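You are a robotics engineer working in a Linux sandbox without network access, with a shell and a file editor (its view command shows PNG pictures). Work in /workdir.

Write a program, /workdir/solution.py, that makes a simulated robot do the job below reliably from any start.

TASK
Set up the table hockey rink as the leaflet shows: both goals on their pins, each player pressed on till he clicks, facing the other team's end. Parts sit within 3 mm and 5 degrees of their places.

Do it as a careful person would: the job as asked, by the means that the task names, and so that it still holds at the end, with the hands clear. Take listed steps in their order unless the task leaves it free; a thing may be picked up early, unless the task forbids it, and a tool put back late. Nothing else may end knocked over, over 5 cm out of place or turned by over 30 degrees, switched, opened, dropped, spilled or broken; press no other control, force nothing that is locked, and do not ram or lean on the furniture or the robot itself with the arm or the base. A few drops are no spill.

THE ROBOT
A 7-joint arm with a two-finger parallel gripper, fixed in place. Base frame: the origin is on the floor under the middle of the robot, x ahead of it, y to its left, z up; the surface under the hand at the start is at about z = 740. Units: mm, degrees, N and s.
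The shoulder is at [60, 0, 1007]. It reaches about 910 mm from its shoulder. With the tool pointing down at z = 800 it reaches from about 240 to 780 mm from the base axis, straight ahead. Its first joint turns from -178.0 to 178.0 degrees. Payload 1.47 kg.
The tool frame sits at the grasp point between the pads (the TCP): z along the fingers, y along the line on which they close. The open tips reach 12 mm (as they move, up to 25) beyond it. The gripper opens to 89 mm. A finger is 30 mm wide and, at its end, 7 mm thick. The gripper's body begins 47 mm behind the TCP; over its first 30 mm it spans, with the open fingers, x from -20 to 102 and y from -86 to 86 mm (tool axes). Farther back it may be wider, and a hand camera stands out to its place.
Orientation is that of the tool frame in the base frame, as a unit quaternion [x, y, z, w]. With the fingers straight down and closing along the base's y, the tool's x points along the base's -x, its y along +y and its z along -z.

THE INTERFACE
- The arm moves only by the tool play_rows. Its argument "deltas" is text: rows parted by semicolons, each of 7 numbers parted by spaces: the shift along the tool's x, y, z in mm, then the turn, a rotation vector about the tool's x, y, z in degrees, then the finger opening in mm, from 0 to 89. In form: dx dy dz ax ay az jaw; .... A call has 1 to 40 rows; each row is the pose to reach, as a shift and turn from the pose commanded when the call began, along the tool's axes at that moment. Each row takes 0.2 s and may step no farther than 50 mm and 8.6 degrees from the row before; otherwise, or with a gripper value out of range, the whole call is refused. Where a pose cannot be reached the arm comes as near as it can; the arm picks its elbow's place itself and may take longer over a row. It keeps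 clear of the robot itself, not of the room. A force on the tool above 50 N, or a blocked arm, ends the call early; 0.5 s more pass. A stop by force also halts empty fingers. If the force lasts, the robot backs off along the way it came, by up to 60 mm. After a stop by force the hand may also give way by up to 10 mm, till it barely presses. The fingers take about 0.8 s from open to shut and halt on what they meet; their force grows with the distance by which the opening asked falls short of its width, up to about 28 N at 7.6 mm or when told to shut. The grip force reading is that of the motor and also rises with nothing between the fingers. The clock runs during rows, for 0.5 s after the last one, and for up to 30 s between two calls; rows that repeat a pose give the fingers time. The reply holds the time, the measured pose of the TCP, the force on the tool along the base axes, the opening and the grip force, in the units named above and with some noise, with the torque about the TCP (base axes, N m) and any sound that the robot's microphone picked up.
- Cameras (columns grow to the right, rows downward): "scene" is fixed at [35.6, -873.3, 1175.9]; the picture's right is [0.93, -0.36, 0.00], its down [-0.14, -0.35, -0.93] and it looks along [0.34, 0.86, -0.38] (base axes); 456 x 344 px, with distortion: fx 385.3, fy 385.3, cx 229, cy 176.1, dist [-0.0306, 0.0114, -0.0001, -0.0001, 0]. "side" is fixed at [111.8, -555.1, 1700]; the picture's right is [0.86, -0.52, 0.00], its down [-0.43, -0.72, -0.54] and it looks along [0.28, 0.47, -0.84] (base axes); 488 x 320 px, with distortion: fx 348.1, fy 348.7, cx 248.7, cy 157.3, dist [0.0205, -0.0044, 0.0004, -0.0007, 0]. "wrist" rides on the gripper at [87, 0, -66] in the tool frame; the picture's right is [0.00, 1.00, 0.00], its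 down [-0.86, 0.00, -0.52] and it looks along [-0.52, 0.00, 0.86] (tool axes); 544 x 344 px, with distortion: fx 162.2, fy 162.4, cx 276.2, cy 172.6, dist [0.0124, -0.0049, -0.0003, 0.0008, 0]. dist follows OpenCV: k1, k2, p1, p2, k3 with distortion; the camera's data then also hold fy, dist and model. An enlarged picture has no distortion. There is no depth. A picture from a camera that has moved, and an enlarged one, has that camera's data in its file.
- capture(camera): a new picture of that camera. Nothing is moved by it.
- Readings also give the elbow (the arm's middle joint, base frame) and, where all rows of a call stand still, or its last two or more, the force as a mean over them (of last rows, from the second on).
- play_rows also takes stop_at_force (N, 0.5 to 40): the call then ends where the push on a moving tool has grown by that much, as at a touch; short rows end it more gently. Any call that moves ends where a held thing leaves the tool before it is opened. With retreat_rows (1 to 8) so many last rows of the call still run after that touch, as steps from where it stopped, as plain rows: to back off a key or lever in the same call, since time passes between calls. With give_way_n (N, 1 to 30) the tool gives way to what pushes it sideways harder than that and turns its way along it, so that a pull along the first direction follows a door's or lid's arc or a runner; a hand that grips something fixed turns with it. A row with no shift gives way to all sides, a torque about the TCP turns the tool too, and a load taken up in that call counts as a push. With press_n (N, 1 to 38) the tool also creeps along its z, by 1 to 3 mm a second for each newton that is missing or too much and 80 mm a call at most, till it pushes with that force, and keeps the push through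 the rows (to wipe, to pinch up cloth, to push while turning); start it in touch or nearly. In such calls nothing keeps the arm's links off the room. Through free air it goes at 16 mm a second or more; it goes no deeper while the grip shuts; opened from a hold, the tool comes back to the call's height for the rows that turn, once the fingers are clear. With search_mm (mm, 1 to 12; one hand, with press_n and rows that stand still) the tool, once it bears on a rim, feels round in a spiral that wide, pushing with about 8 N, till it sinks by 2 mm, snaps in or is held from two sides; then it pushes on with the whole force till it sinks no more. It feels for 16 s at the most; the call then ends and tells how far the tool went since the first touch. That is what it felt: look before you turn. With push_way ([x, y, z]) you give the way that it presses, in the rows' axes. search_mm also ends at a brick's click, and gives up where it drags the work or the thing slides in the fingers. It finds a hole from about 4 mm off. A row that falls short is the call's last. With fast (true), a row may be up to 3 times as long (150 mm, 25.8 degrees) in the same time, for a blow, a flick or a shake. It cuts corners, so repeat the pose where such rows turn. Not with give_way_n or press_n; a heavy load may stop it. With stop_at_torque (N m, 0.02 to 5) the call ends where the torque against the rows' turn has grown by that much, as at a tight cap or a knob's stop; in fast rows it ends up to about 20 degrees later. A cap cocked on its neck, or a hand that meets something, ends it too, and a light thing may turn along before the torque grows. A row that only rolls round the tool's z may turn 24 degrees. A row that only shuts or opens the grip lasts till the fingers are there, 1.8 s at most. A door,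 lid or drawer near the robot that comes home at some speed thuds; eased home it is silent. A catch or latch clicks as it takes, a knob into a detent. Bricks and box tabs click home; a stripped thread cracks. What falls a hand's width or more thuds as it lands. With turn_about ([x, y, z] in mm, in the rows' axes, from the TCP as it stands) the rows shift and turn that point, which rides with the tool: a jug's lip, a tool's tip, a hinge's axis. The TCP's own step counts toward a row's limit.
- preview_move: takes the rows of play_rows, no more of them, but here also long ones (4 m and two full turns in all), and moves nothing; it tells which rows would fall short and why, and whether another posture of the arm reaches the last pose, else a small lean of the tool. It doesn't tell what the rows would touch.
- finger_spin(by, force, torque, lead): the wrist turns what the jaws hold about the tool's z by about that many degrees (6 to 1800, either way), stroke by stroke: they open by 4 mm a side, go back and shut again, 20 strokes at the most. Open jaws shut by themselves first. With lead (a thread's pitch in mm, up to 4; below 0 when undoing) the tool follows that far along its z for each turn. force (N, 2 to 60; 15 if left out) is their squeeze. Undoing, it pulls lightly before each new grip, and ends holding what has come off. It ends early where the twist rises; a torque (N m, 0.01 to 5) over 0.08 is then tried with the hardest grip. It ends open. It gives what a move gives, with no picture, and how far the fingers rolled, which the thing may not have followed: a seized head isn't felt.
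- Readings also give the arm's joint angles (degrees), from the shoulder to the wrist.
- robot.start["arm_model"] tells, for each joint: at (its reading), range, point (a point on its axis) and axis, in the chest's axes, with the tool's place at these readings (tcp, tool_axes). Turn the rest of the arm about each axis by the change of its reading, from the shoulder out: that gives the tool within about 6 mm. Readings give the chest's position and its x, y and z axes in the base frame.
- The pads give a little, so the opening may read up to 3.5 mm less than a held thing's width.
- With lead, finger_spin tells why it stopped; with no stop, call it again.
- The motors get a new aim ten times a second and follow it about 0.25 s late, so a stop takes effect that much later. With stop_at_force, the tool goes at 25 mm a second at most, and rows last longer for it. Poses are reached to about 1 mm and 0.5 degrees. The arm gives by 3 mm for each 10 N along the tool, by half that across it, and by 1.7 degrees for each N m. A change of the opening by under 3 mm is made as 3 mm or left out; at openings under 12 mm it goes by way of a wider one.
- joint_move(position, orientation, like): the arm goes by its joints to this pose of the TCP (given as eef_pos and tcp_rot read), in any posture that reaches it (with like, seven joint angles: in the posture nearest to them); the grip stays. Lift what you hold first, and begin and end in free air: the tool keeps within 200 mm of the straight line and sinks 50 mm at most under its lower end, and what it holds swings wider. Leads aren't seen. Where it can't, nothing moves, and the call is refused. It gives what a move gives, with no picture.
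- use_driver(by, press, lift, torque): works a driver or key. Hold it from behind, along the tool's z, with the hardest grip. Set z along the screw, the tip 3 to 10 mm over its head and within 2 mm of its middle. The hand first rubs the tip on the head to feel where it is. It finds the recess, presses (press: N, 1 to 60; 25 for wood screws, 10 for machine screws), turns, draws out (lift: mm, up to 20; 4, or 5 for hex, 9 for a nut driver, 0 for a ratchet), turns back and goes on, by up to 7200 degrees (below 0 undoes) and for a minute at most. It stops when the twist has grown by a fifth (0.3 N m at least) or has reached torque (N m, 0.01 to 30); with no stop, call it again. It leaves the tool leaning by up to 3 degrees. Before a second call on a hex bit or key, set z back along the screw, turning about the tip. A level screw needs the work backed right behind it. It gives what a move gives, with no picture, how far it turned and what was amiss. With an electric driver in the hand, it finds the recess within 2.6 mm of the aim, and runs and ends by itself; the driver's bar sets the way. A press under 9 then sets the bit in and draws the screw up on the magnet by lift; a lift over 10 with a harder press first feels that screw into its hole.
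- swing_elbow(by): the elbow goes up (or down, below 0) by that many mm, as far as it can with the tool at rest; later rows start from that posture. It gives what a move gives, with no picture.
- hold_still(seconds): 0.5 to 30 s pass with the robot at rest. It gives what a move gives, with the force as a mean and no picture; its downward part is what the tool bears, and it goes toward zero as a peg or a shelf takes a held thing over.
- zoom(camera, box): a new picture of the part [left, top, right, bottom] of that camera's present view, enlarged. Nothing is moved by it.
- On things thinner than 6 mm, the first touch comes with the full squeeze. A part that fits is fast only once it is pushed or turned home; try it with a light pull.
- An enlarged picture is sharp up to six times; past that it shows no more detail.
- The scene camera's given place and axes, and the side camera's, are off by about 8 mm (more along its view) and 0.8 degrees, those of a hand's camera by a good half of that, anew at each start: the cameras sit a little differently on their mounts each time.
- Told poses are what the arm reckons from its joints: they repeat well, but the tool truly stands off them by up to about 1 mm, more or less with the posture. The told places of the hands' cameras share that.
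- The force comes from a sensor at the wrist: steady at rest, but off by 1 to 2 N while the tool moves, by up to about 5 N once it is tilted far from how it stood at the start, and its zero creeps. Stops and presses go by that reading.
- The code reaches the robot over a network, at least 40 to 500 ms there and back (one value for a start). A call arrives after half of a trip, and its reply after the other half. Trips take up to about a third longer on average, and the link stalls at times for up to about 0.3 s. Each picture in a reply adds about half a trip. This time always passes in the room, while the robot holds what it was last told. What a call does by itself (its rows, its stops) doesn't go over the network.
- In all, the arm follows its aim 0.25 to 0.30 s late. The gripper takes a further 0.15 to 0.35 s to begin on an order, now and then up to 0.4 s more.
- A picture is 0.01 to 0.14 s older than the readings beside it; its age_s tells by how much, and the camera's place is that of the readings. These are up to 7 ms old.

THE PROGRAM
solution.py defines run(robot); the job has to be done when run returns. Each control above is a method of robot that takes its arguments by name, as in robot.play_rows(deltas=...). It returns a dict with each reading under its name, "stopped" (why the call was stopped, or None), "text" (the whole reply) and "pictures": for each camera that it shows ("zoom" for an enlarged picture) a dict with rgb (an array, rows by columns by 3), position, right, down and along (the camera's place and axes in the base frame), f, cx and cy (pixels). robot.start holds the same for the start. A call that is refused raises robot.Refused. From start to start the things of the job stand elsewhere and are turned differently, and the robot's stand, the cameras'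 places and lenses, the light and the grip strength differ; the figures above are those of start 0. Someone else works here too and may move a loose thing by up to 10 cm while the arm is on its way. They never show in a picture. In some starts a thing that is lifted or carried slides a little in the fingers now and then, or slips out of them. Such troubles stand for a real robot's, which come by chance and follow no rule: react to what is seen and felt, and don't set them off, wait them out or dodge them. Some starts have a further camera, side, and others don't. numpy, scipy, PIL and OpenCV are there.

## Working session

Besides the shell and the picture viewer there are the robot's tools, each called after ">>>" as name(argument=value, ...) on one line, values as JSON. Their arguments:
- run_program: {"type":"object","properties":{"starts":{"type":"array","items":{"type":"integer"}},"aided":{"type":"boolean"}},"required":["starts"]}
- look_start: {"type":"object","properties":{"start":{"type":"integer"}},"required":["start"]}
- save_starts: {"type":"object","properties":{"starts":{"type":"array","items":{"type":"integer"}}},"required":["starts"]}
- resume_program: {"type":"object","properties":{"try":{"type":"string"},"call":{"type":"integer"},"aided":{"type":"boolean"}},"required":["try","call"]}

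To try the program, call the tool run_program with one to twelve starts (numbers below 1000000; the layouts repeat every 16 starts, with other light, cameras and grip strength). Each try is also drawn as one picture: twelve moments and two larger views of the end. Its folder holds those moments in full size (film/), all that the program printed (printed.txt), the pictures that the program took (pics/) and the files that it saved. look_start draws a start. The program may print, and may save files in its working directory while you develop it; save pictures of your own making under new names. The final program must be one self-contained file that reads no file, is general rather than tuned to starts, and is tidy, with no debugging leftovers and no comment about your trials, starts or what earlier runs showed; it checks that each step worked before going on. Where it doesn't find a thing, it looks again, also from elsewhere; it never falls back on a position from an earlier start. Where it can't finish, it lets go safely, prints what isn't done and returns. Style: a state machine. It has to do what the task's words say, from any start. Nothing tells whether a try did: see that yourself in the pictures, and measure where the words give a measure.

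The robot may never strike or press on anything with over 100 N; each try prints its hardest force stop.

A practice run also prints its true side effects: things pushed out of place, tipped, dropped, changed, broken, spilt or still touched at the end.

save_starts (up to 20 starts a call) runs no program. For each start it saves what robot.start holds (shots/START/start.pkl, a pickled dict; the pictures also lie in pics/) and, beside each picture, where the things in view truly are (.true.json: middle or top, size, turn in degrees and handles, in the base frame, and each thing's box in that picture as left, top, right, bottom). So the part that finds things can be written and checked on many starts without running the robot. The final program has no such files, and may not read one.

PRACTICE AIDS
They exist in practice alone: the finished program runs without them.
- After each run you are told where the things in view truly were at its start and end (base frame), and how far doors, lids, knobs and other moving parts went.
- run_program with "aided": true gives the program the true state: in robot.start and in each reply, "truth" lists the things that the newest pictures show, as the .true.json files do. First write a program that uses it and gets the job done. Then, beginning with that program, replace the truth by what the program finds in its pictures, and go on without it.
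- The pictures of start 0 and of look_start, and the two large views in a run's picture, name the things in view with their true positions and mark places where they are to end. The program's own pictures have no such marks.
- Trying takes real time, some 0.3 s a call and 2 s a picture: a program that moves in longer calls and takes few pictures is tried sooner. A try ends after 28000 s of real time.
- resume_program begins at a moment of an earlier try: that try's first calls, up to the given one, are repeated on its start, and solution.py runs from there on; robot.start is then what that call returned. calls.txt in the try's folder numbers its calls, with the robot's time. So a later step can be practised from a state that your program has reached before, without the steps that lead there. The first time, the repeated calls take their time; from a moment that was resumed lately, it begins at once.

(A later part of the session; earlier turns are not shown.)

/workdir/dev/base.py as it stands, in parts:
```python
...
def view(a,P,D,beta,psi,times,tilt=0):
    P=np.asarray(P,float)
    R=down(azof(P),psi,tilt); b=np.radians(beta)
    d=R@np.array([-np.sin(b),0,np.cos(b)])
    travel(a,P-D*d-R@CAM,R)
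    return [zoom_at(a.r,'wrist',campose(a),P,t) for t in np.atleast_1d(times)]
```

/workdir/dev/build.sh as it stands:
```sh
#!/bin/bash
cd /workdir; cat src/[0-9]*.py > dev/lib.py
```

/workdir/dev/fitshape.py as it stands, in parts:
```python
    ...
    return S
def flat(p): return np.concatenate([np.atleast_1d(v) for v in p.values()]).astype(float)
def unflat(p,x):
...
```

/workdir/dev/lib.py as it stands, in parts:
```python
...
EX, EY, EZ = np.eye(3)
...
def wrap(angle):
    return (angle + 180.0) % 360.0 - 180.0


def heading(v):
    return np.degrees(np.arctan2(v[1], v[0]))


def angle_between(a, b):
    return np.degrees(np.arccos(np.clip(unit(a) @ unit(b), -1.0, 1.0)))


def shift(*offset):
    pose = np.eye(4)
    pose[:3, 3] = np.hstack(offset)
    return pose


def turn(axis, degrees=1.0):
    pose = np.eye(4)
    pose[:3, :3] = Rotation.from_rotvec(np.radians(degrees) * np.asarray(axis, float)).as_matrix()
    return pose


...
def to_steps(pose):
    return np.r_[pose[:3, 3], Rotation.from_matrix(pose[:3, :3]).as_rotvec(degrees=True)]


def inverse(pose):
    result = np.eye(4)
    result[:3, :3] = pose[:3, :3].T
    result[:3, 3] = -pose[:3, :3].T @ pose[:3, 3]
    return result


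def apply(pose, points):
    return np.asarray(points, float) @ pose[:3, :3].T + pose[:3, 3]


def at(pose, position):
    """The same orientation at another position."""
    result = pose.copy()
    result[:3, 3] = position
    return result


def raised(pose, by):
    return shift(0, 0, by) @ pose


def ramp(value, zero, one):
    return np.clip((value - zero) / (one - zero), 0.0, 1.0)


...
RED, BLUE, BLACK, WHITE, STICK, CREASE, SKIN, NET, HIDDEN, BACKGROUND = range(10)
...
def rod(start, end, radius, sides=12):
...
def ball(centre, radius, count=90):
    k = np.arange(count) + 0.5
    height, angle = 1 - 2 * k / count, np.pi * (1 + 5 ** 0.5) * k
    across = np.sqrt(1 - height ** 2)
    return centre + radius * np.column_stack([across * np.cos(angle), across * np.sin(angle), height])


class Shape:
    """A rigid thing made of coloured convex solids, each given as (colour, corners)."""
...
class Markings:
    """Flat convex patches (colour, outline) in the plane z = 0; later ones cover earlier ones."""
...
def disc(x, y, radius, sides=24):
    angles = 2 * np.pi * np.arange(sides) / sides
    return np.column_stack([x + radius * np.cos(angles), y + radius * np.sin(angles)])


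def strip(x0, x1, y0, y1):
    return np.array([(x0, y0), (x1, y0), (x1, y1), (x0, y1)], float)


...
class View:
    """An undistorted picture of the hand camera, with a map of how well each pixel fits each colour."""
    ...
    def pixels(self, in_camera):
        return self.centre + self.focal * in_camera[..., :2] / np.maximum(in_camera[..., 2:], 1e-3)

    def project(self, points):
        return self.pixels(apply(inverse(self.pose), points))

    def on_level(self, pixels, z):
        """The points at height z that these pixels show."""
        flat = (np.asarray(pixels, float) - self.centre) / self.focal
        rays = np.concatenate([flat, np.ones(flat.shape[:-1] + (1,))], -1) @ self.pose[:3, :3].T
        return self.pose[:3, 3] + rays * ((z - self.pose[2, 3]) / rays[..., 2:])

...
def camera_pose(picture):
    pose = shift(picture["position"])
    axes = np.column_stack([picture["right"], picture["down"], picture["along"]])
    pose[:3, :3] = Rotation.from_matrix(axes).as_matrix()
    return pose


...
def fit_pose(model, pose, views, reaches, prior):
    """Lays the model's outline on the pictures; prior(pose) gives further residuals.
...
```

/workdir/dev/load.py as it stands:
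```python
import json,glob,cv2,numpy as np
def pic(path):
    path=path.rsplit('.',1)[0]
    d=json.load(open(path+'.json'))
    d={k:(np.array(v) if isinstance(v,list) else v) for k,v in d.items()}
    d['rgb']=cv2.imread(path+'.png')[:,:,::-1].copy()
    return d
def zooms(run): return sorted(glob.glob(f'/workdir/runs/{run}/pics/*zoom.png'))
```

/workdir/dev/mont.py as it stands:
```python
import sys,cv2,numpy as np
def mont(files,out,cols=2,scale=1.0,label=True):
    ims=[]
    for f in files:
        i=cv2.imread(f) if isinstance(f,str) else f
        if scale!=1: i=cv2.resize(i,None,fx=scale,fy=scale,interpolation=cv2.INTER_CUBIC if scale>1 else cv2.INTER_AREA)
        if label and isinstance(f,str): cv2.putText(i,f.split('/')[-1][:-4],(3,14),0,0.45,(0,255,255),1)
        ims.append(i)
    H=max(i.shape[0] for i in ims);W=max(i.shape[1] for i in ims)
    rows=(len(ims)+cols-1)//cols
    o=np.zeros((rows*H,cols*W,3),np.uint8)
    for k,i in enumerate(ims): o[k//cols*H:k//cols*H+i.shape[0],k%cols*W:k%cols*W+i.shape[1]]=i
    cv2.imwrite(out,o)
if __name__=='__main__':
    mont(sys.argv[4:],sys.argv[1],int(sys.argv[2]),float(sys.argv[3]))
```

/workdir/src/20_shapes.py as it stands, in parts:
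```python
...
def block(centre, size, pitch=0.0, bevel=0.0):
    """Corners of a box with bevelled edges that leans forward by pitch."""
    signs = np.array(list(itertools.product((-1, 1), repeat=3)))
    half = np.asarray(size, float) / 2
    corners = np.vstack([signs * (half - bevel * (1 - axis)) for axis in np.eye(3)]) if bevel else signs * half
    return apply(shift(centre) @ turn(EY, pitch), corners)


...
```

View /workdir/v/p.png

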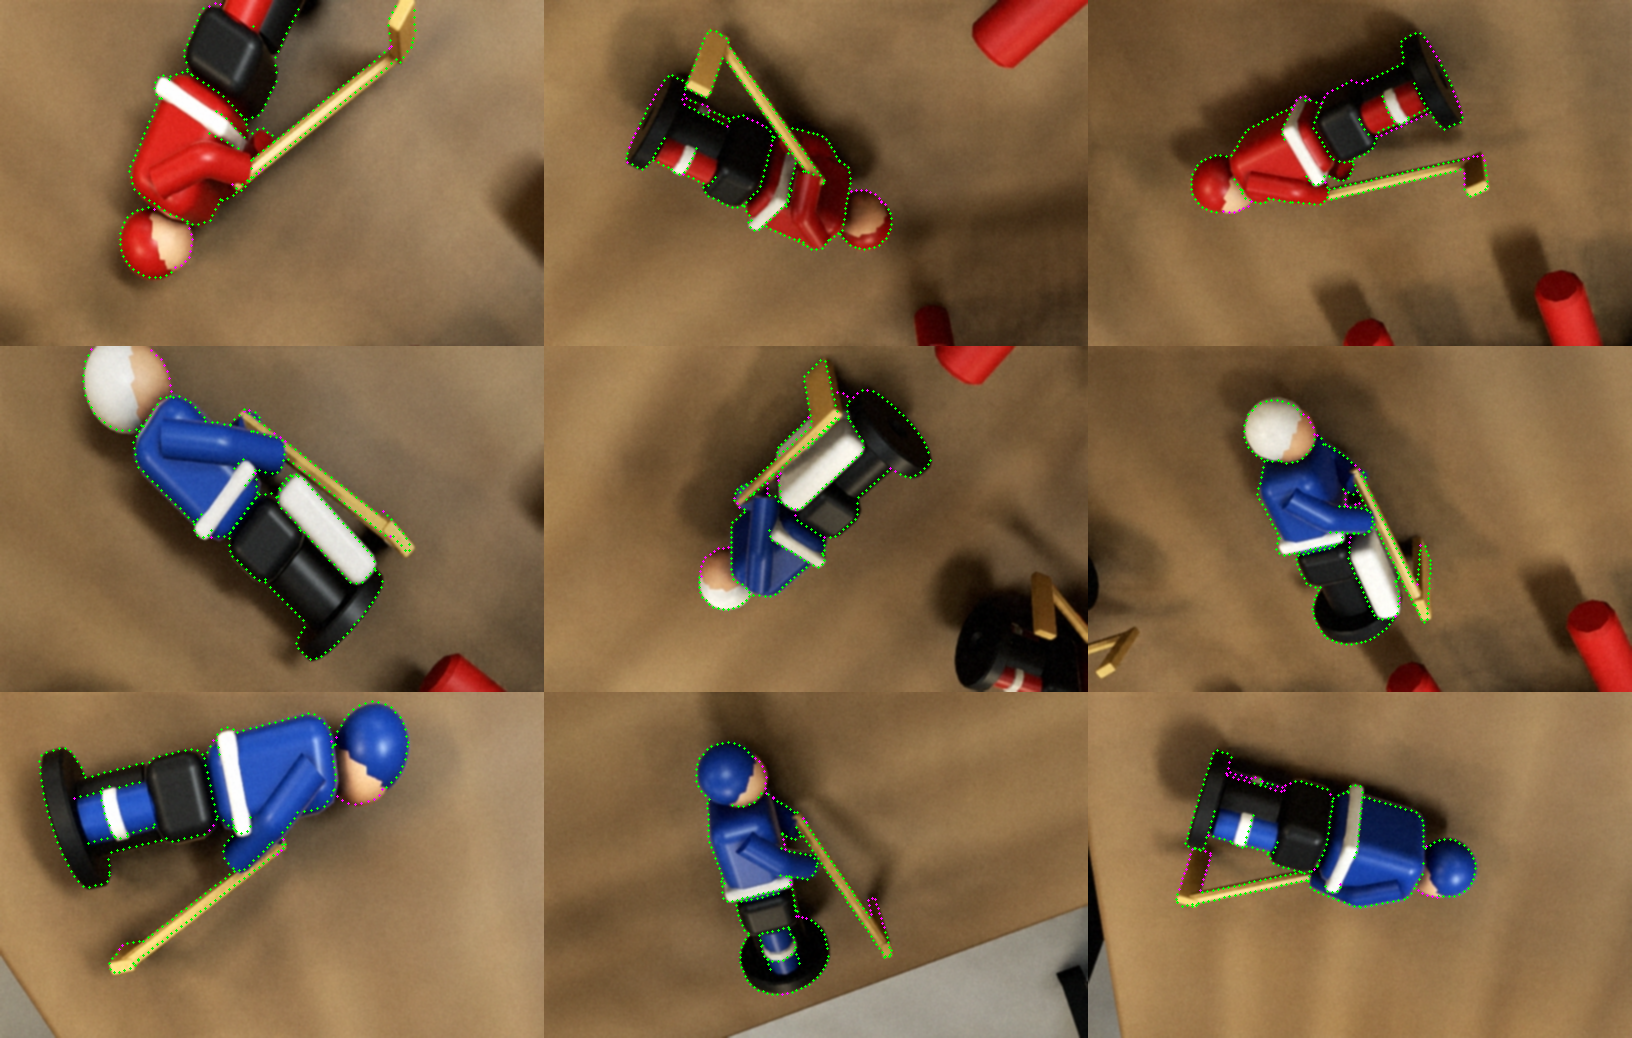

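View /workdir/v/g.png

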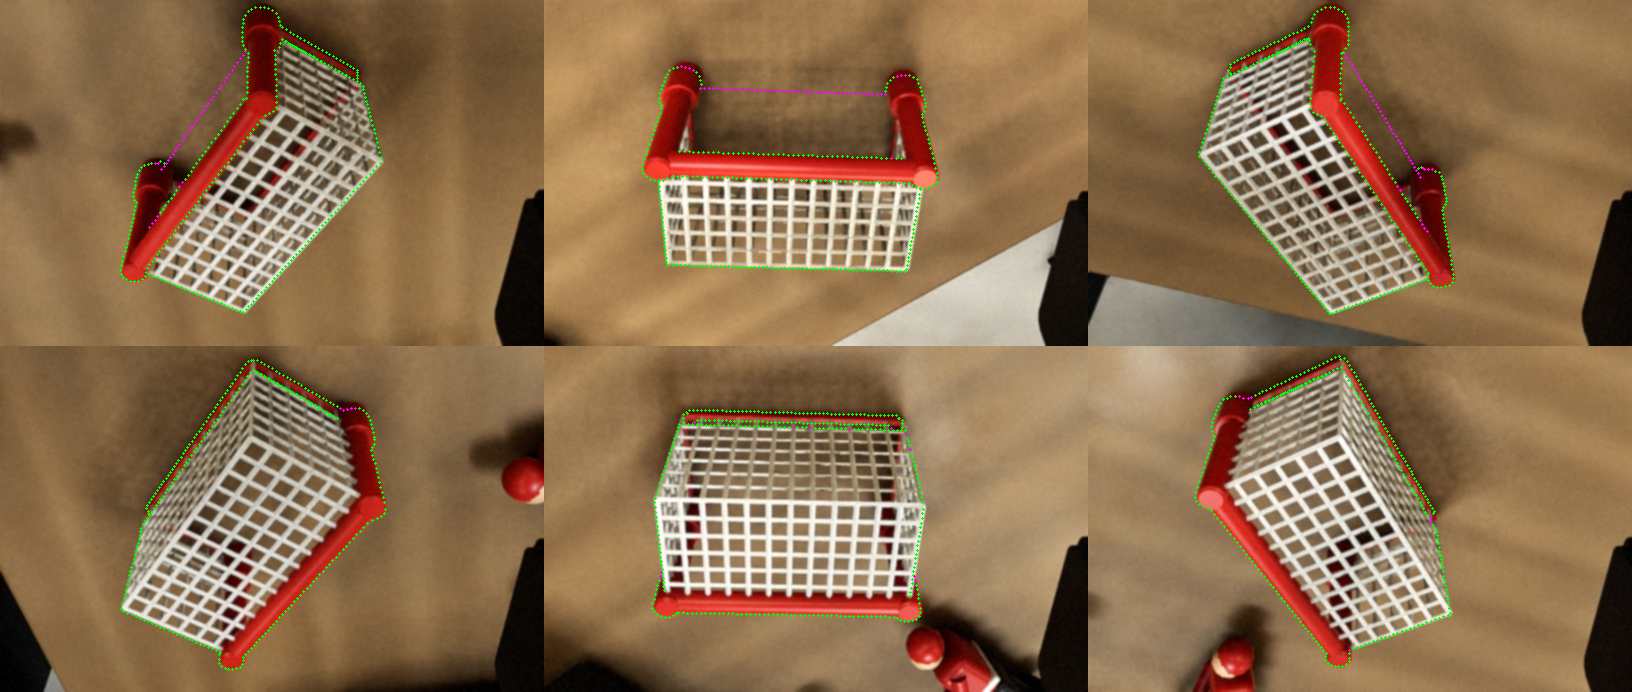

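```bash
cd /workdir; python3 - <<'EOF'
import re
s=open('dev/fitshape.py').read()
a=s.index('GP=dict'); b=s.index('def flat(p)')
s=s[:a]+'''GP=dict(pr=3.5,ph=44,cr=5.2,c0=1,ch=14,xr=3,xz=41.5,nx=-34.3,ny=32.3,nz=42.4,fz0=1.5,fr0=1.7,fx0=-33.4,fy0=31)
def goal(p,*_):
    globals().update(p)
    S=[(RED,rod((0,-32,xz),(0,32,xz),xr)),(NET,block((nx/2,0,nz-0.6),(-nx,2*ny,1.2))),(NET,block((nx+0.6,0,nz/2+1.5),(1.2,2*ny,nz-3))),(RED,rod((fx0,-fy0,1.6),(fx0,fy0,1.6),fr0,6))]
    for s in (-1,1): S+=[(RED,rod((0,s*32,10),(0,s*32,ph),pr)),(RED,rod((0,s*32,c0),(0,s*32,ch),cr)),(RED,rod((0,s*fy0,1.6),(fx0,s*fy0,1.6),fr0,6)),(NET,block((nx/2,s*(ny-0.6),nz/2+1.5),(-nx,1.2,nz-3)))]
    return S
'''+s[b:]
open('dev/fitshape.py','w').write(s)
EOF
python3 dev/fitshape.py g | tail -3
python3 - <<'EOF'
import sys; sys.path.insert(0,'/workdir/dev')
from mont import mont
import cv2
d='/workdir/runs/006_start15/pics/'
def crop(n,x,y): 
    i=cv2.imread(d+f'{n}_zoom.png'); i=(255*(i/255.)**0.6).astype('uint8'); return cv2.resize(i[y:y+110,x:x+130],None,fx=3,fy=3,interpolation=cv2.INTER_CUBIC)
mont([crop(112,210,0),crop(115,80,40),crop(119,280,20),crop(124,70,10)],'/workdir/v/a.png',4)
EOF
```

```text
0.7 1 0.187 0.96
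{'pr': 3.5, 'ph': 42.6, 'cr': 4.9, 'c0': -0.4, 'ch': 13.3, 'xr': 3.1, 'xz': 40.1, 'nx': -34.1, 'ny': 32.3, 'nz': 41.1, 'fz0': 1.5, 'fr0': 1.4, 'fx0': -34.4, 'fy0': 32.1}
[[0.731, 0.682, -0.01, 359.599], [-0.682, 0.731, 0.008, 323.285], [0.013, 0.0, 1.0, 741.603]] [348.04 334.06 762.74] [-35.76 -36.7   -0.39] [ 4.7  36.7  43.05] 741.1436040211148
```

View /workdir/v/a.png

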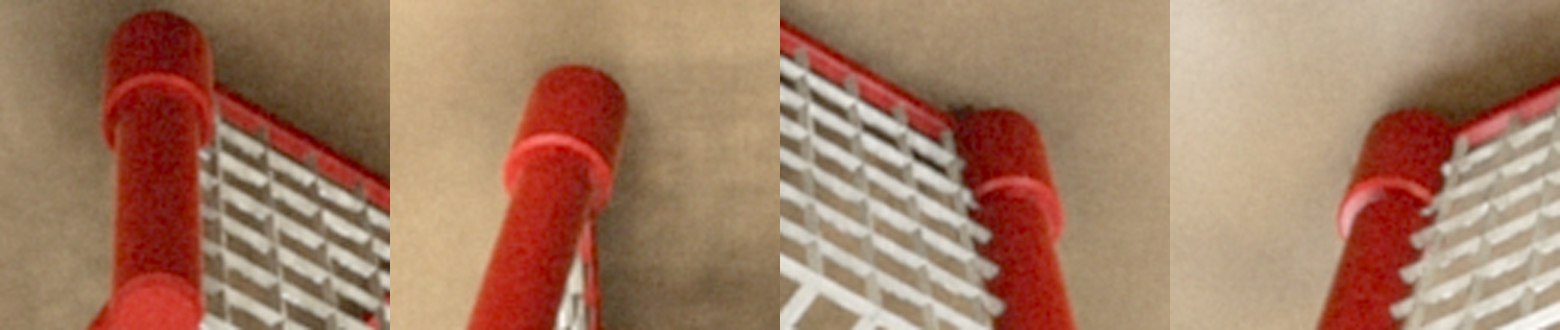

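```bash
cd /workdir/src; cat > 25_kit.py <<'EOF'
# ---------------------------------------------------------------- the kit (mm; x is the way a part faces)

ICE_HEIGHT = 34.3
GOAL_LINE, POST_SPREAD, GOALIE_LINE = 180.0, 32.0, 158.0
RED_SKATER_PINS = ((85.0, 98.0), (-85.0, 50.0), (-35.0, -15.0))
RED_SKATER_SLOTS = ((0.0, 190.0), (-150.0, -30.0), (-90.0, -12.0))
PLAYER_HEIGHT = 63.0


def rink_markings():
    """The print on the ice; red defends the end at negative x."""
    lines, tops = [(RED, strip(-2, 2, -120, 120))], []
    for side, team in ((1, RED), (-1, BLUE)):
        lines += [(CREASE, side * disc(-177.5, 0, 37, 48)), (BLUE, side * strip(60, 64, -120, 120)),
                  (RED, side * strip(-GOAL_LINE - 1.15, -GOAL_LINE + 1.15, -120, 120))]
        tops.append((BLACK, side * strip(-GOALIE_LINE - 1.9, -GOALIE_LINE + 1.9, -22, 22)))
        for (_, y), (x0, x1) in zip(RED_SKATER_PINS, RED_SKATER_SLOTS):
            tops.append((BLACK, side * strip(x0, x1, y - 1.9, y + 1.9)))
        tops += [(team, side * disc(x, y, 8)) for x, y in RED_SKATER_PINS + ((-GOALIE_LINE, 0),)]
        tops += [(BLACK, side * disc(-GOAL_LINE, y, 5.1, 12)) for y in (POST_SPREAD, -POST_SPREAD)]
    return Markings(lines + tops)


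def player_shape(team, goalie):
    solids = [(BLACK, rod((0, 0, 0), (0, 0, 3.8), 10.8, 20)), (BLACK, rod((0, 0, 3), (0, 0, 18), 6.1)),
              (BLACK, block((0, 0, 22.5), (12.2, 18.5, 11), bevel=2.1)),
              (team, block((-0.2, 0, 38.8), (13, 20, 21.4), bevel=2.4)),
              (WHITE, block((-0.2, 0, 32.4), (14.6, 20.9, 3), bevel=0.8)),
              (WHITE if goalie else team, ball((0, 0, 56.7), 6.5)), (SKIN, ball((2, 0, 54.6), 5.9, 40))]
    for shoulder, elbow, wrist in (((-0.5, -10.1, 45.8), (5.5, -9.6, 38.6), (10.9, -3, 29.7)),
                                   ((-0.5, 9.5, 46), (4.9, 11.4, 37.4), (11, 2.9, 36))):
        solids += [(team, rod(shoulder, elbow, 2.9, 8)), (team, rod(elbow, wrist, 2.9, 8))]
    if goalie:
        solids += [(WHITE, block((8.8, y, 14.8), (5.8, 9.2, 21.5), bevel=1.2)) for y in (-5, 5)]
        solids += [(STICK, rod((11.3, 4.1, 38.5), (16.7, -7.8, 5.9), 1.1, 6)),
                   (STICK, block((17.4, 0, 4.4), (1.8, 19, 6)))]
    else:
        for y in (-5.2, 5.2):
            solids += [(team, rod((0, y, 3), (0, y, 18), 3.6, 10)), (WHITE, rod((0, y, 9.3), (0, y, 11.6), 4, 10))]
        solids += [(STICK, rod((11, 4.2, 38.9), (24.5, -8.4, 2.6), 1.1, 6)),
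                   (STICK, block((24.1, -0.7, 3.6), (1.8, 15.4, 4.6)))]
    return Shape(solids)


def goal_shape():
    solids = [(RED, rod((0, -POST_SPREAD, 41.4), (0, POST_SPREAD, 41.4), 3.1)),
              (RED, block((-34, 0, 1.6), (2.8, 66, 3))),
              (NET, block((-17.1, 0, 41.8), (34.2, 64.6, 1.2))), (NET, block((-33.6, 0, 22.7), (1.2, 64.6, 39.4)))]
    for y in (-POST_SPREAD, POST_SPREAD):
        solids += [(RED, rod((0, y, 10), (0, y, 44), 3.5)), (RED, rod((0, y, 0.3), (0, y, 14.4), 5)),
                   (RED, block((-17, y, 1.6), (34, 2.8, 3))), (NET, block((-17.1, 0.99 * y, 22.7), (34.2, 1.2, 39.4)))]
    return Shape(solids)


@dataclass(eq=False)
class Kind:
    name: str
    colour: int
    shape: Shape
    attitudes: list

    @property
    def is_goal(self):
        return self.name == "goal"


def make_kinds():
    player_attitudes = [np.eye(4)] + [turn(EY, 90) @ turn(EZ, roll) for roll in range(0, 360, 45)]
    goal_attitudes = [turn(EY, a) for a in (0, 90, 180, 270)] + [turn(EX, a) for a in (90, 270)]
    kinds = [Kind("goal", RED, goal_shape(), goal_attitudes)]
    for team, colour in (("red", RED), ("blue", BLUE)):
        kinds += [Kind(f"{team} {role}", colour, player_shape(colour, role == "goalie"), player_attitudes)
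                  for role in ("goalie", "skater")]
    return {kind.name: kind for kind in kinds}


KINDS = make_kinds()
MARKINGS = rink_markings()


EOF
cat > 35_search.py <<'EOF'
# ---------------------------------------------------------------- finding parts

class Window:
    """The surroundings of a point in a view at about one pixel a millimetre, to try shapes against."""

    HALF = 52

    def __init__(self, view, point, radius):
        self.view, self.point, self.radius = view, np.asarray(point, float), int(radius)
        self.anchor = view.project(self.point)
        spread = np.linalg.norm(view.project(self.point + np.eye(3)) - self.anchor, axis=1)
        self.scale = 1 / spread.max()
        half = self.HALF + self.radius
        warp = np.c_[self.scale * np.eye(2), half - self.scale * self.anchor]

        def cut(image, blur=0.0):
            image = cv2.GaussianBlur(image, (0, 0), max(0.4, blur) / self.scale)
            return cv2.warpAffine(image, warp, (2 * half + 1, 2 * half + 1))

        white = cut(view.maps[WHITE], 2.0)
        net = ramp(white, 0.03, 0.25) * (1 - 0.4 * ramp(white, 0.85, 1.0))
        merits = {colour: 2 * cut(view.maps[colour]) - 1 for colour in (RED, BLUE, BLACK, WHITE)}
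        merits.update({STICK: 2 * cut(view.maps[STICK]) - 0.7, NET: 0.6 * (2 * net - 1)})
        self.merits = {colour: (merit * cut(view.free)).astype(np.float32) for colour, merit in merits.items()}

    def paint(self, shape, pose):
        in_camera = inverse(self.view.pose) @ pose
        seen = [apply(in_camera, corners) for _, corners in shape.solids]
        labels = np.full((2 * self.HALF + 1,) * 2, BACKGROUND, np.uint8)
        for index in np.argsort([-np.linalg.norm(s.mean(0)) for s in seen]):
            flat = (self.view.pixels(seen[index]) - self.anchor) * self.scale + self.HALF
            outline = cv2.convexHull((np.clip(flat, -999, 999) * 8).astype(np.int32))
            cv2.fillConvexPoly(labels, outline, int(shape.colours[index]), shift=3)
        return labels

    def match(self, shape, pose):
        """Best overlap of the shape with its colours: its amount, its share of the most possible, the pixel."""
        labels = self.paint(shape, pose)
        colours = [colour for colour in self.merits if colour in shape.colours]
        template = np.stack([labels == colour for colour in colours], -1).astype(np.float32)
        merit = np.stack([self.merits[colour] for colour in colours], -1)
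        _, best, _, place = cv2.minMaxLoc(cv2.matchTemplate(merit, template, cv2.TM_CCORR))
        most = template.sum() - 0.4 * np.count_nonzero(labels == NET)
        return best, best / max(most, 1.0), self.anchor + (np.array(place) - self.radius) / self.scale


def resting_pose(shape, attitude, point, level):
    """The shape in this attitude on the level, its middle over the point."""
    middle, lowest = apply(attitude, shape.middle), apply(attitude, shape.corners)[:, 2].min()
    return shift(point[0] - middle[0], point[1] - middle[1], level - lowest) @ attitude


def is_upright(pose, within=10.0):
    return angle_between(pose[:3, 2], EZ) < within


def resting_prior(shape, level, upright):
    def prior(pose):
        if upright:
            return np.r_[3 * (pose[2, 3] - level), 100 * pose[:2, 2]]
        return np.r_[0.7 * (apply(pose, shape.corners)[:, 2].min() - level + 0.7), 0, 0]
    return prior


@dataclass(eq=False)
class Part:
    kind: Kind
    pose: np.ndarray
    support: float = 0.0
    overlap: float = 0.0
    share: float = 0.0

    @property
    def middle(self):
        return apply(self.pose, self.kind.shape.middle)

    @property
    def trusted(self):
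        return self.support > 0.45 and self.share > 0.4


def recognise(view, kinds, point, level, radius, finalists=4):
    """The part of one of these kinds that best explains the picture within radius of the point."""
    window = Window(view, np.r_[point[:2], level + 15], radius)
    guesses = []
    for kind in kinds:
        for attitude in kind.attitudes:
            tries = []
            for yaw in range(0, 360, 15):
                pose = resting_pose(kind.shape, turn(EZ, yaw) @ attitude, point, level)
                overlap, _, pixel = window.match(kind.shape, pose)
                tries.append((overlap, kind, shift(view.on_level(pixel, level + 15) - window.point) @ pose))
            guesses.append(max(tries, key=lambda guess: guess[0]))
    guesses.sort(key=lambda guess: -guess[0])
    parts = [refine(view, kind, pose, level) for _, kind, pose in guesses[:finalists]]
    return max(parts, key=lambda part: part.overlap * (0.3 + part.support))


def refine(view, kind, pose, level, reaches=(4, 3, 2, 2, 1.2, 0.8)):
    prior = resting_prior(kind.shape, level, is_upright(pose))
    return rated(view, kind, *fit_pose(kind.shape, pose, [view], reaches, prior))


def rated(view, kind, pose, support):
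    overlap, share, _ = Window(view, apply(pose, kind.shape.middle), 1).match(kind.shape, pose)
    return Part(kind, pose, support, overlap, share)


EOF
cat > 40_arm.py <<'EOF'
# ---------------------------------------------------------------- the arm

SHOULDER = np.array([60.0, 0.0, 1007.0])
WIDE_OPEN = 89.0


def bearing(point):
    return heading(np.asarray(point)[:2] - SHOULDER[:2])


def span(point):
    return float(np.linalg.norm(np.asarray(point)[:2] - SHOULDER[:2]))


def pointing_down(yaw, lean=0.0):
    """Tool orientation with the camera on the side yaw; a lean swings the fingers toward that side."""
    return turn(EZ, yaw) @ turn(EX, 180) @ turn(EY, lean)


def yaw_of(tool):
    """Yaw of the upright tool orientation that is nearest to this one."""
    return np.degrees(np.arctan2(tool[1, 0] + tool[0, 1], tool[0, 0] - tool[1, 1]))


def twist_of(tool):
    """How far the camera side is turned away from pointing outward; the last joint turns against it."""
    return wrap(yaw_of(tool) - bearing(tool[:3, 3]))


def blend(start, end, fractions):
    """Tool poses between two, turning the way that keeps the last joint within its range."""
    yaws = [bearing(pose[:3, 3]) + twist_of(pose) for pose in (start, end)]
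    first, last = (turn(EZ, -yaw) @ at(pose, 0) for yaw, pose in zip(yaws, (start, end)))
    lean = to_steps(inverse(first) @ last)[3:]
    return [at(turn(EZ, yaws[0] + t * (yaws[1] - yaws[0])) @ first @ turn(t * lean),
               (1 - t) * start[:3, 3] + t * end[:3, 3]) for t in fractions]


def subdivide(poses, step, angle):
    """The path through the poses, after the first, in steps of at most so many mm and degrees."""
    path = []
    for start, end in zip(poses, poses[1:]):
        probes = blend(start, end, np.linspace(0, 1, 5))
        turned = sum(np.linalg.norm(to_steps(inverse(a) @ b)[3:]) for a, b in zip(probes, probes[1:]))
        count = max(1, int(np.ceil(max(np.linalg.norm(end[:3, 3] - start[:3, 3]) / step, turned / angle))))
        path += blend(start, end, np.arange(1, count + 1) / count)
    return path


class Arm:
    """Moves the tool to poses in the base frame and keeps the last readings."""

    def __init__(self, robot):
        self.robot = robot
        self.note(robot.start)
        self.opening = WIDE_OPEN
        self.camera = inverse(self.pose) @ camera_pose(robot.start["pictures"]["wrist"])

    def note(self, reply):
        self.reply = reply
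        self.pose = shift(reply["eef_pos"])
        self.pose[:3, :3] = Rotation.from_quat(reply["tcp_rot"]).as_matrix()
        self.width = reply["width"]
        self.force = np.array(reply.get("mean force", reply["wrist_force"]), float)
        self.stopped = reply["stopped"]

    def rows(self, origin, path):
        return ";".join(" ".join(f"{v:.3f}" for v in (*to_steps(inverse(origin) @ pose), self.opening))
                        for pose in path)

    def play(self, path, **options):
        origin = self.pose
        while path:
            count = next((k for k, pose in enumerate(path[:40])
                          if np.linalg.norm(to_steps(inverse(origin) @ pose)[3:]) > 150), min(len(path), 40))
            self.note(self.robot.play_rows(deltas=self.rows(origin, path[:count]), **options))
            origin, path = path[count - 1], path[count:]
            if self.stopped or not self.is_at(origin, 12):
                return False
        return True

    def is_at(self, pose, within):
        error = to_steps(inverse(self.pose) @ pose)
        return np.linalg.norm(error[:3]) < within and np.linalg.norm(error[3:]) < within / 2

    def move(self, *poses, step=40.0, **options):
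        path = subdivide([self.pose, *poses], step, 8.0)
        return self.play(path + path[-1:] * 2, **options) and self.is_at(poses[-1], 4)

    def settle(self, pose, within=0.3):
        for _ in range(3):
            if not self.is_at(pose, within):
                self.move(pose, step=10)

    def grip(self, opening):
        self.opening = opening
        self.play([self.pose] * 4)

    def can_follow(self, poses):
        path = subdivide([self.pose, *poses], 400.0, 45.0)[:40]
        return "would fall short" not in self.robot.preview_move(deltas=self.rows(self.pose, path))


EOF
cd ..; dev/build.sh; cat > dev/tsearch.py <<'EOF'
import sys,time; sys.path.insert(0,'/workdir/dev')
from lib import *
from load import *
np.set_printoptions(precision=2,suppress=True,linewidth=160)
mount=np.load('/workdir/dev/mount15.npy'); Z=zooms('006_start15')[16:]
for k,P in enumerate(([454,321,754],[549,321,752],[314,476,751],[348,334,762])):
  for z in Z[7*k:7*k+7:2]:
    v=View(pic(z),mount); t=time.time()
    p=recognise(v,list(KINDS.values()),np.array(P)+[8,-6,0],740.1,25)
    print(z[-12:],p.kind.name,p.middle,p.pose[2,:3],round(heading(p.pose[:3,0]),1),round(p.support,2),round(p.overlap),round(p.share,2),round(time.time()-t,1))
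EOF
python3 dev/tsearch.py
```

```text
052_zoom.png red skater [453.78 320.72 754.52] [0.27 0.96 0.05] -80.3 0.85 405 0.33 5.7
058_zoom.png red skater [453.38 321.53 754.03] [0.27 0.96 0.04] -80.1 0.76 648 0.45 5.7
063_zoom.png red skater [453.92 320.64 754.58] [0.28 0.96 0.04] -80.9 0.71 441 0.36 6.0
068_zoom.png red skater [454.41 321.59 754.25] [0.27 0.96 0.04] -80.7 0.86 549 0.51 5.5
072_zoom.png blue goalie [549.42 320.5  752.36] [ 0.05 -1.    0.04] -8.5 0.87 594 0.59 5.6
078_zoom.png blue goalie [549.43 320.44 752.64] [ 0.06 -1.    0.03] -8.4 0.77 517 0.37 5.4
083_zoom.png blue goalie [549.73 320.53 751.94] [ 0.05 -1.    0.04] -8.7 0.81 696 0.52 5.2
088_zoom.png blue goalie [549.84 321.25 751.93] [ 0.06 -1.    0.05] -8.3 0.65 585 0.41 4.4
090_zoom.png blue skater [314.41 475.33 751.72] [-0.12 -0.99  0.03] -106.2 0.89 459 0.47 5.8
096_zoom.png blue skater [314.31 475.39 751.22] [-0.12 -0.99  0.04] -106.4 0.84 424 0.34 5.5
101_zoom.png blue skater [314.48 475.82 751.07] [-0.12 -0.99  0.04] -105.9 0.74 695 0.49 5.8
105_zoom.png blue skater [314.17 476.06 750.99] [-0.13 -0.99  0.03] -106.4 0.69 395 0.32 5.9
109_zoom.png goal [337.55 329.83 760.29] [ 0.99 -0.01 -0.13] -46.3 0.72 1391 0.47 6.1
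115_zoom.png goal [347.89 333.79 762.21] [ 0. -0.  1.] -42.9 0.82 2243 0.81 5.8
119_zoom.png goal [348.34 333.26 761.94] [ 0.01 -0.    1.  ] -42.9 0.7 2189 0.84 5.9
124_zoom.png goal [349.24 334.49 761.92] [ 0.01 -0.    1.  ] -43.1 0.69 2167 0.83 5.8
```

```bash
cd /workdir; cp dev/lib.py solution.py; python3 -c "
import numpy as np; print('MOUNT=np.array(',np.load('dev/mount15.npy').round(6).tolist(),')')" >> solution.py; cat >> solution.py <<'EOF'
np.set_printoptions(precision=2,suppress=True,linewidth=160)
def run(robot):
    a=Arm(robot); LV=740.1
    RINK=shift(491.34,-20.14,774.4)@turn(EZ,-90.32)
    def shot(P,times):
        d=apply(inverse(a.pose@a.camera@MOUNT),P); u,v=np.array([276.2,172.6])+162.2*d[:2]/d[2]
        w,h=544/times,344/times; l=min(max(u-w/2,0),544-w); t=min(max(v-h/2,0),344-h)
        return View(robot.zoom(camera='wrist',box=[float(x) for x in (l,t,l+w,t+h)])['pictures']['zoom'],MOUNT)
    def ext(cam,times):
        c=robot.start['pictures'][cam]; d=a.pose[:3,3]-40*a.pose[:3,2]-c['position']; z=d@c['along']
        u,v=c['cx']+c['f']*(d@c['right'])/z,c['cy']+c['f']*(d@c['down'])/z; H,W=c['rgb'].shape[:2]
        w,h=W/times,H/times; l=min(max(u-w/2,0),W-w); t=min(max(v-h/2,0),H-h)
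        robot.zoom(camera=cam,box=[float(x) for x in (l,t,l+w,t+h)])
    def log(tag): print(tag,a.reply['time'],a.pose[:3,3],'w',a.width,'F',a.force,a.stopped,[l for l in a.reply['text'].split('\n') if not l.startswith(('time','eef','tcp','wrist_f','mean','moment','width','grip_f','joint','elbow','chest'))])
    def look(kind,P,yaw):
        T=pointing_down(yaw); T=at(T,np.r_[P[:2],LV+100]-45*T[:3,0]); a.move(raised(a.pose,max(0,880-a.pose[2,3])),raised(T,50),T)
        p=recognise(shot(np.r_[P[:2],LV+20],3),[KINDS[kind]],P,LV,20); print('seen',p.middle,p.pose[2,:3],round(p.support,2)); return p
    def inhand(p,G,times=3.5):
        T0=a.pose@G; v=shot(apply(T0,p.kind.shape.middle),times)
        T,s=fit_pose(p.kind.shape,T0,[v],(5,4,3,2,2,1.2,0.8),lambda T:0.05*to_steps(inverse(T0)@T))
        print('inhand',to_steps(inverse(T0)@T),round(s,2)); return inverse(a.pose)@T
    def take(p,T,opening):
        a.opening=opening; a.move(raised(T,70)); a.move(T@shift(0,0,-35)); a.move(T,step=10,stop_at_force=6); log('down')
        G=inverse(a.pose)@p.pose
        a.grip(0); log('shut'); a.move(raised(a.pose,50),step=15); log('lift'); return inhand(p,G)
    def insert(p,G,target):
        a.move(raised(a.pose,70),raised(target@inverse(G),110)); a.move(raised(target@inverse(G),24)); G=inhand(p,G,3)
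        H=target@inverse(G); a.settle(raised(H,19),0.2); print('err',to_steps(inverse(a.pose)@raised(H,19)))
        for k in range(12):
            a.move(raised(a.pose,-2),step=2,stop_at_force=8); log('in %.1f'%(a.pose[2,3]-H[2,3]))
            if a.stopped: break
        for f in (10,20,30,38):
            a.play([a.pose]*8,press_n=f); log('press %d %.1f'%(f,a.pose[2,3]-H[2,3]))
        inhand(p,G,3)
        a.grip(a.width+14); log('open'); a.move(raised(a.pose,70),step=15)
        v=shot(apply(target,p.kind.shape.middle),4)
        T,s=fit_pose(p.kind.shape,target,[v],(3,2,1.2,0.8),lambda T:np.r_[2*to_steps(inverse(target)@T)[[0,1,3,4]]]); print('placed',to_steps(inverse(target)@T),s)
        a.move(raised(a.pose,50))
    a.note(robot.joint_move(position=[400,100,1050],orientation=[1,0,0,0],like=[0,-10,0,100,0,80,0]))
    p=look('goal',np.array([348,334,762]),-43)
    G=take(p,p.pose@shift(-20,0,42)@pointing_down(0),89)
    insert(p,G,RINK@shift(-180,0,0))
    for kind,P,pin,tw in (('red skater',[586,453,754],(-85,50,0),110),('blue goalie',[549,321,752],(158,0,180),-110)):
        p=look(kind,np.array(P),40)
        T=pointing_down(heading(p.pose[:3,2]),-20); T=at(T,np.r_[apply(p.pose,(3,0,55))[:2],LV+31])
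        G=take(p,T,50)
        S=np.array([420,420,LV]) if tw>0 else np.array([480,400,LV])
        best=min(range(0,360,5),key=lambda y:abs(wrap(twist_of(shift(S)@turn(EZ,y)@inverse(G))-tw)))
        tgt=shift(S)@turn(EZ,best); H=tgt@inverse(G)
        a.move(raised(a.pose,80),raised(H,90)); a.move(raised(H,12)); print(a.reply['joint angles']); G=inhand(p,G); H=tgt@inverse(G)
        ext('scene',4); ext('side',4)
        a.move(raised(H,4)); a.move(raised(H,-2),step=1,stop_at_force=2.5); log('set %.1f'%(a.pose[2,3]-H[2,3]))
        a.grip(45); a.move(a.pose@shift(0,0,-50),step=15); a.move(raised(a.pose,80))
        p=look(kind,S,best)
        G=take(p,p.pose@shift(2,0,55)@pointing_down(0),50)
        insert(p,G,RINK@shift(pin[0],pin[1],0)@turn(EZ,pin[2]))
EOF
```

```text
(no output)
```

>>> run_program(starts=[15])

```text
start 15: the program ran to its end; ended at 272 s after 146 calls; force stops 1, the hardest at 50 N; side effects: none; picture: runs/007_start15/film.png
truly, at the start (base frame, mm): table hockey rink middle [491.0, -20.0, 767.0], turned -90.0 degrees; hockey goal middle [348.0, 334.0, 762.0], turned -43.0 degrees; hockey goal middle [295.0, -361.0, 762.0], turned -162.0 degrees; red hockey goalie middle [339.0, -470.0, 752.0], turned 154.0 degrees; red hockey skater middle [454.0, 321.0, 754.0], turned -81.0 degrees; red hockey skater middle [586.0, 453.0, 754.0], turned -17.0 degrees; red hockey skater middle [593.0, -379.0, 754.0], turned 22.0 degrees; blue hockey goalie middle [549.0, 321.0, 752.0], turned 172.0 degrees; blue hockey skater middle [312.0, -41.0, 751.0], turned 162.0 degrees; blue hockey skater middle [408.0, -359.0, 751.0], turned -105.0 degrees; blue hockey skater middle [314.0, 476.0, 751.0], turned 74.0 degrees
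truly, at the end (base frame, mm): table hockey rink middle [492.0, -20.0, 767.0], turned -90.0 degrees; hockey goal middle [494.0, 175.0, 796.0], turned -91.0 degrees; hockey goal middle [295.0, -361.0, 762.0], turned -162.0 degrees; red hockey goalie middle [339.0, -470.0, 752.0], turned 154.0 degrees; red hockey skater middle [454.0, 321.0, 754.0], turned -81.0 degrees; red hockey skater middle [543.0, 57.0, 806.0], turned -90.0 degrees; red hockey skater middle [593.0, -379.0, 754.0], turned 22.0 degrees; blue hockey goalie middle [380.0, 406.0, 752.0], turned -105.0 degrees; blue hockey skater middle [312.0, -41.0, 751.0], turned 162.0 degrees; blue hockey skater middle [408.0, -359.0, 751.0], turned -105.0 degrees; blue hockey skater middle [314.0, 476.0, 751.0], turned 74.0 degrees; leaflet middle [771.0, 61.0, 873.0], turned -83.0 degrees
.66] [0. 0. 1.] 0.0
down 222.7 [507.5 383.4 795.3] w 49.7 F [ 0.68 -0.01  0.62] None ['stops so far: 1, the hardest at 50 N']
shut 225.3 [507.5 383.4 795.3] w 0.0 F [0.66 0.   0.66] None ['stops so far: 1, the hardest at 50 N']
lift 227.2 [507.8 383.7 845.7] w 0.0 F [ 0.4  -0.39  0.48] None ['stops so far: 1, the hardest at 50 N']
inhand [-11.48   1.91 -27.56   0.16  -9.83   0.01] 0.05
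inhand [-3.37  2.29 -6.59  4.06 -6.88 -5.26] 0.09
err [-0.15  0.   -0.17  0.08 -0.42 -0.03]
in 16.6 240.0 [ 485.4 -137.2  872.5] w 0.0 F [ 0.69 -0.21  0.44] None ['stops so far: 1, the hardest at 50 N']
in 14.7 241.4 [ 485.5 -137.   870.6] w 0.0 F [ 0.27 -0.21  0.11] None ['stops so far: 1, the hardest at 50 N']
in 12.7 242.8 [ 485.7 -137.1  868.6] w 0.0 F [ 0.48 -0.17  0.54] None ['stops so far: 1, the hardest at 50 N']
in 10.8 244.1 [ 485.6 -137.4  866.7] w 0.0 F [ 0.49 -0.26  0.39] None ['stops so far: 1, the hardest at 50 N']
in 8.6 245.5 [ 485.7 -137.5  864.5] w 0.0 F [ 0.78 -0.33  0.47] None ['stops so far: 1, the hardest at 50 N']
in 6.9 246.9 [ 485.8 -137.2  862.8] w 0.0 F [ 0.74 -0.37  0.55] None ['stops so far: 1, the hardest at 50 N']
in 4.7 248.3 [ 485.6 -137.4  860.6] w 0.0 F [ 0.81 -0.27  0.36] None ['stops so far: 1, the hardest at 50 N']
in 2.8 249.7 [ 486.2 -136.7  858.7] w 0.0 F [ 0.57 -0.19  0.19] None ['stops so far: 1, the hardest at 50 N']
in 0.9 251.0 [ 485.6 -137.2  856.8] w 0.0 F [0.67 0.   0.22] None ['stops so far: 1, the hardest at 50 N']
in -1.6 252.4 [ 485.8 -137.2  854.3] w 0.0 F [0.74 0.03 0.28] None ['stops so far: 1, the hardest at 50 N']
in -3.5 253.8 [ 485.9 -137.2  852.4] w 0.0 F [ 0.64 -0.22  0.41] None ['stops so far: 1, the hardest at 50 N']
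in -5.6 255.2 [ 485.9 -137.2  850.3] w 0.0 F [ 0.51 -0.34  0.28] None ['stops so far: 1, the hardest at 50 N']
press 10 -35.8 257.6 [ 489.7 -145.7  820.1] w 0.0 F [ 0.65 -0.12  0.47] None ['stops so far: 1, the hardest at 50 N']
press 20 -54.1 259.9 [ 492.8 -151.6  801.8] w 0.0 F [-3.57  2.33 11.35] None ['stops so far: 1, the hardest at 50 N']
press 30 -54.1 262.3 [ 492.8 -151.7  801.8] w 0.0 F [-10.54   6.46  27.78] None ['stops so far: 1, the hardest at 50 N']
press 38 -54.2 264.7 [ 493.  -151.7  801.7] w 0.0 F [-15.19   8.13  35.69] None ['stops so far: 1, the hardest at 50 N']
inhand [-5.34 -0.21 -7.42  0.94  1.69 -4.97] 0.03
open 267.6 [ 494.4 -152.1  803. ] w 13.7 F [0.7  0.08 3.24] None ['stops so far: 1, the hardest at 50 N']
placed [-0.01  0.1  -0.93 -0.05  0.    1.99] 0.0821371078491211
```

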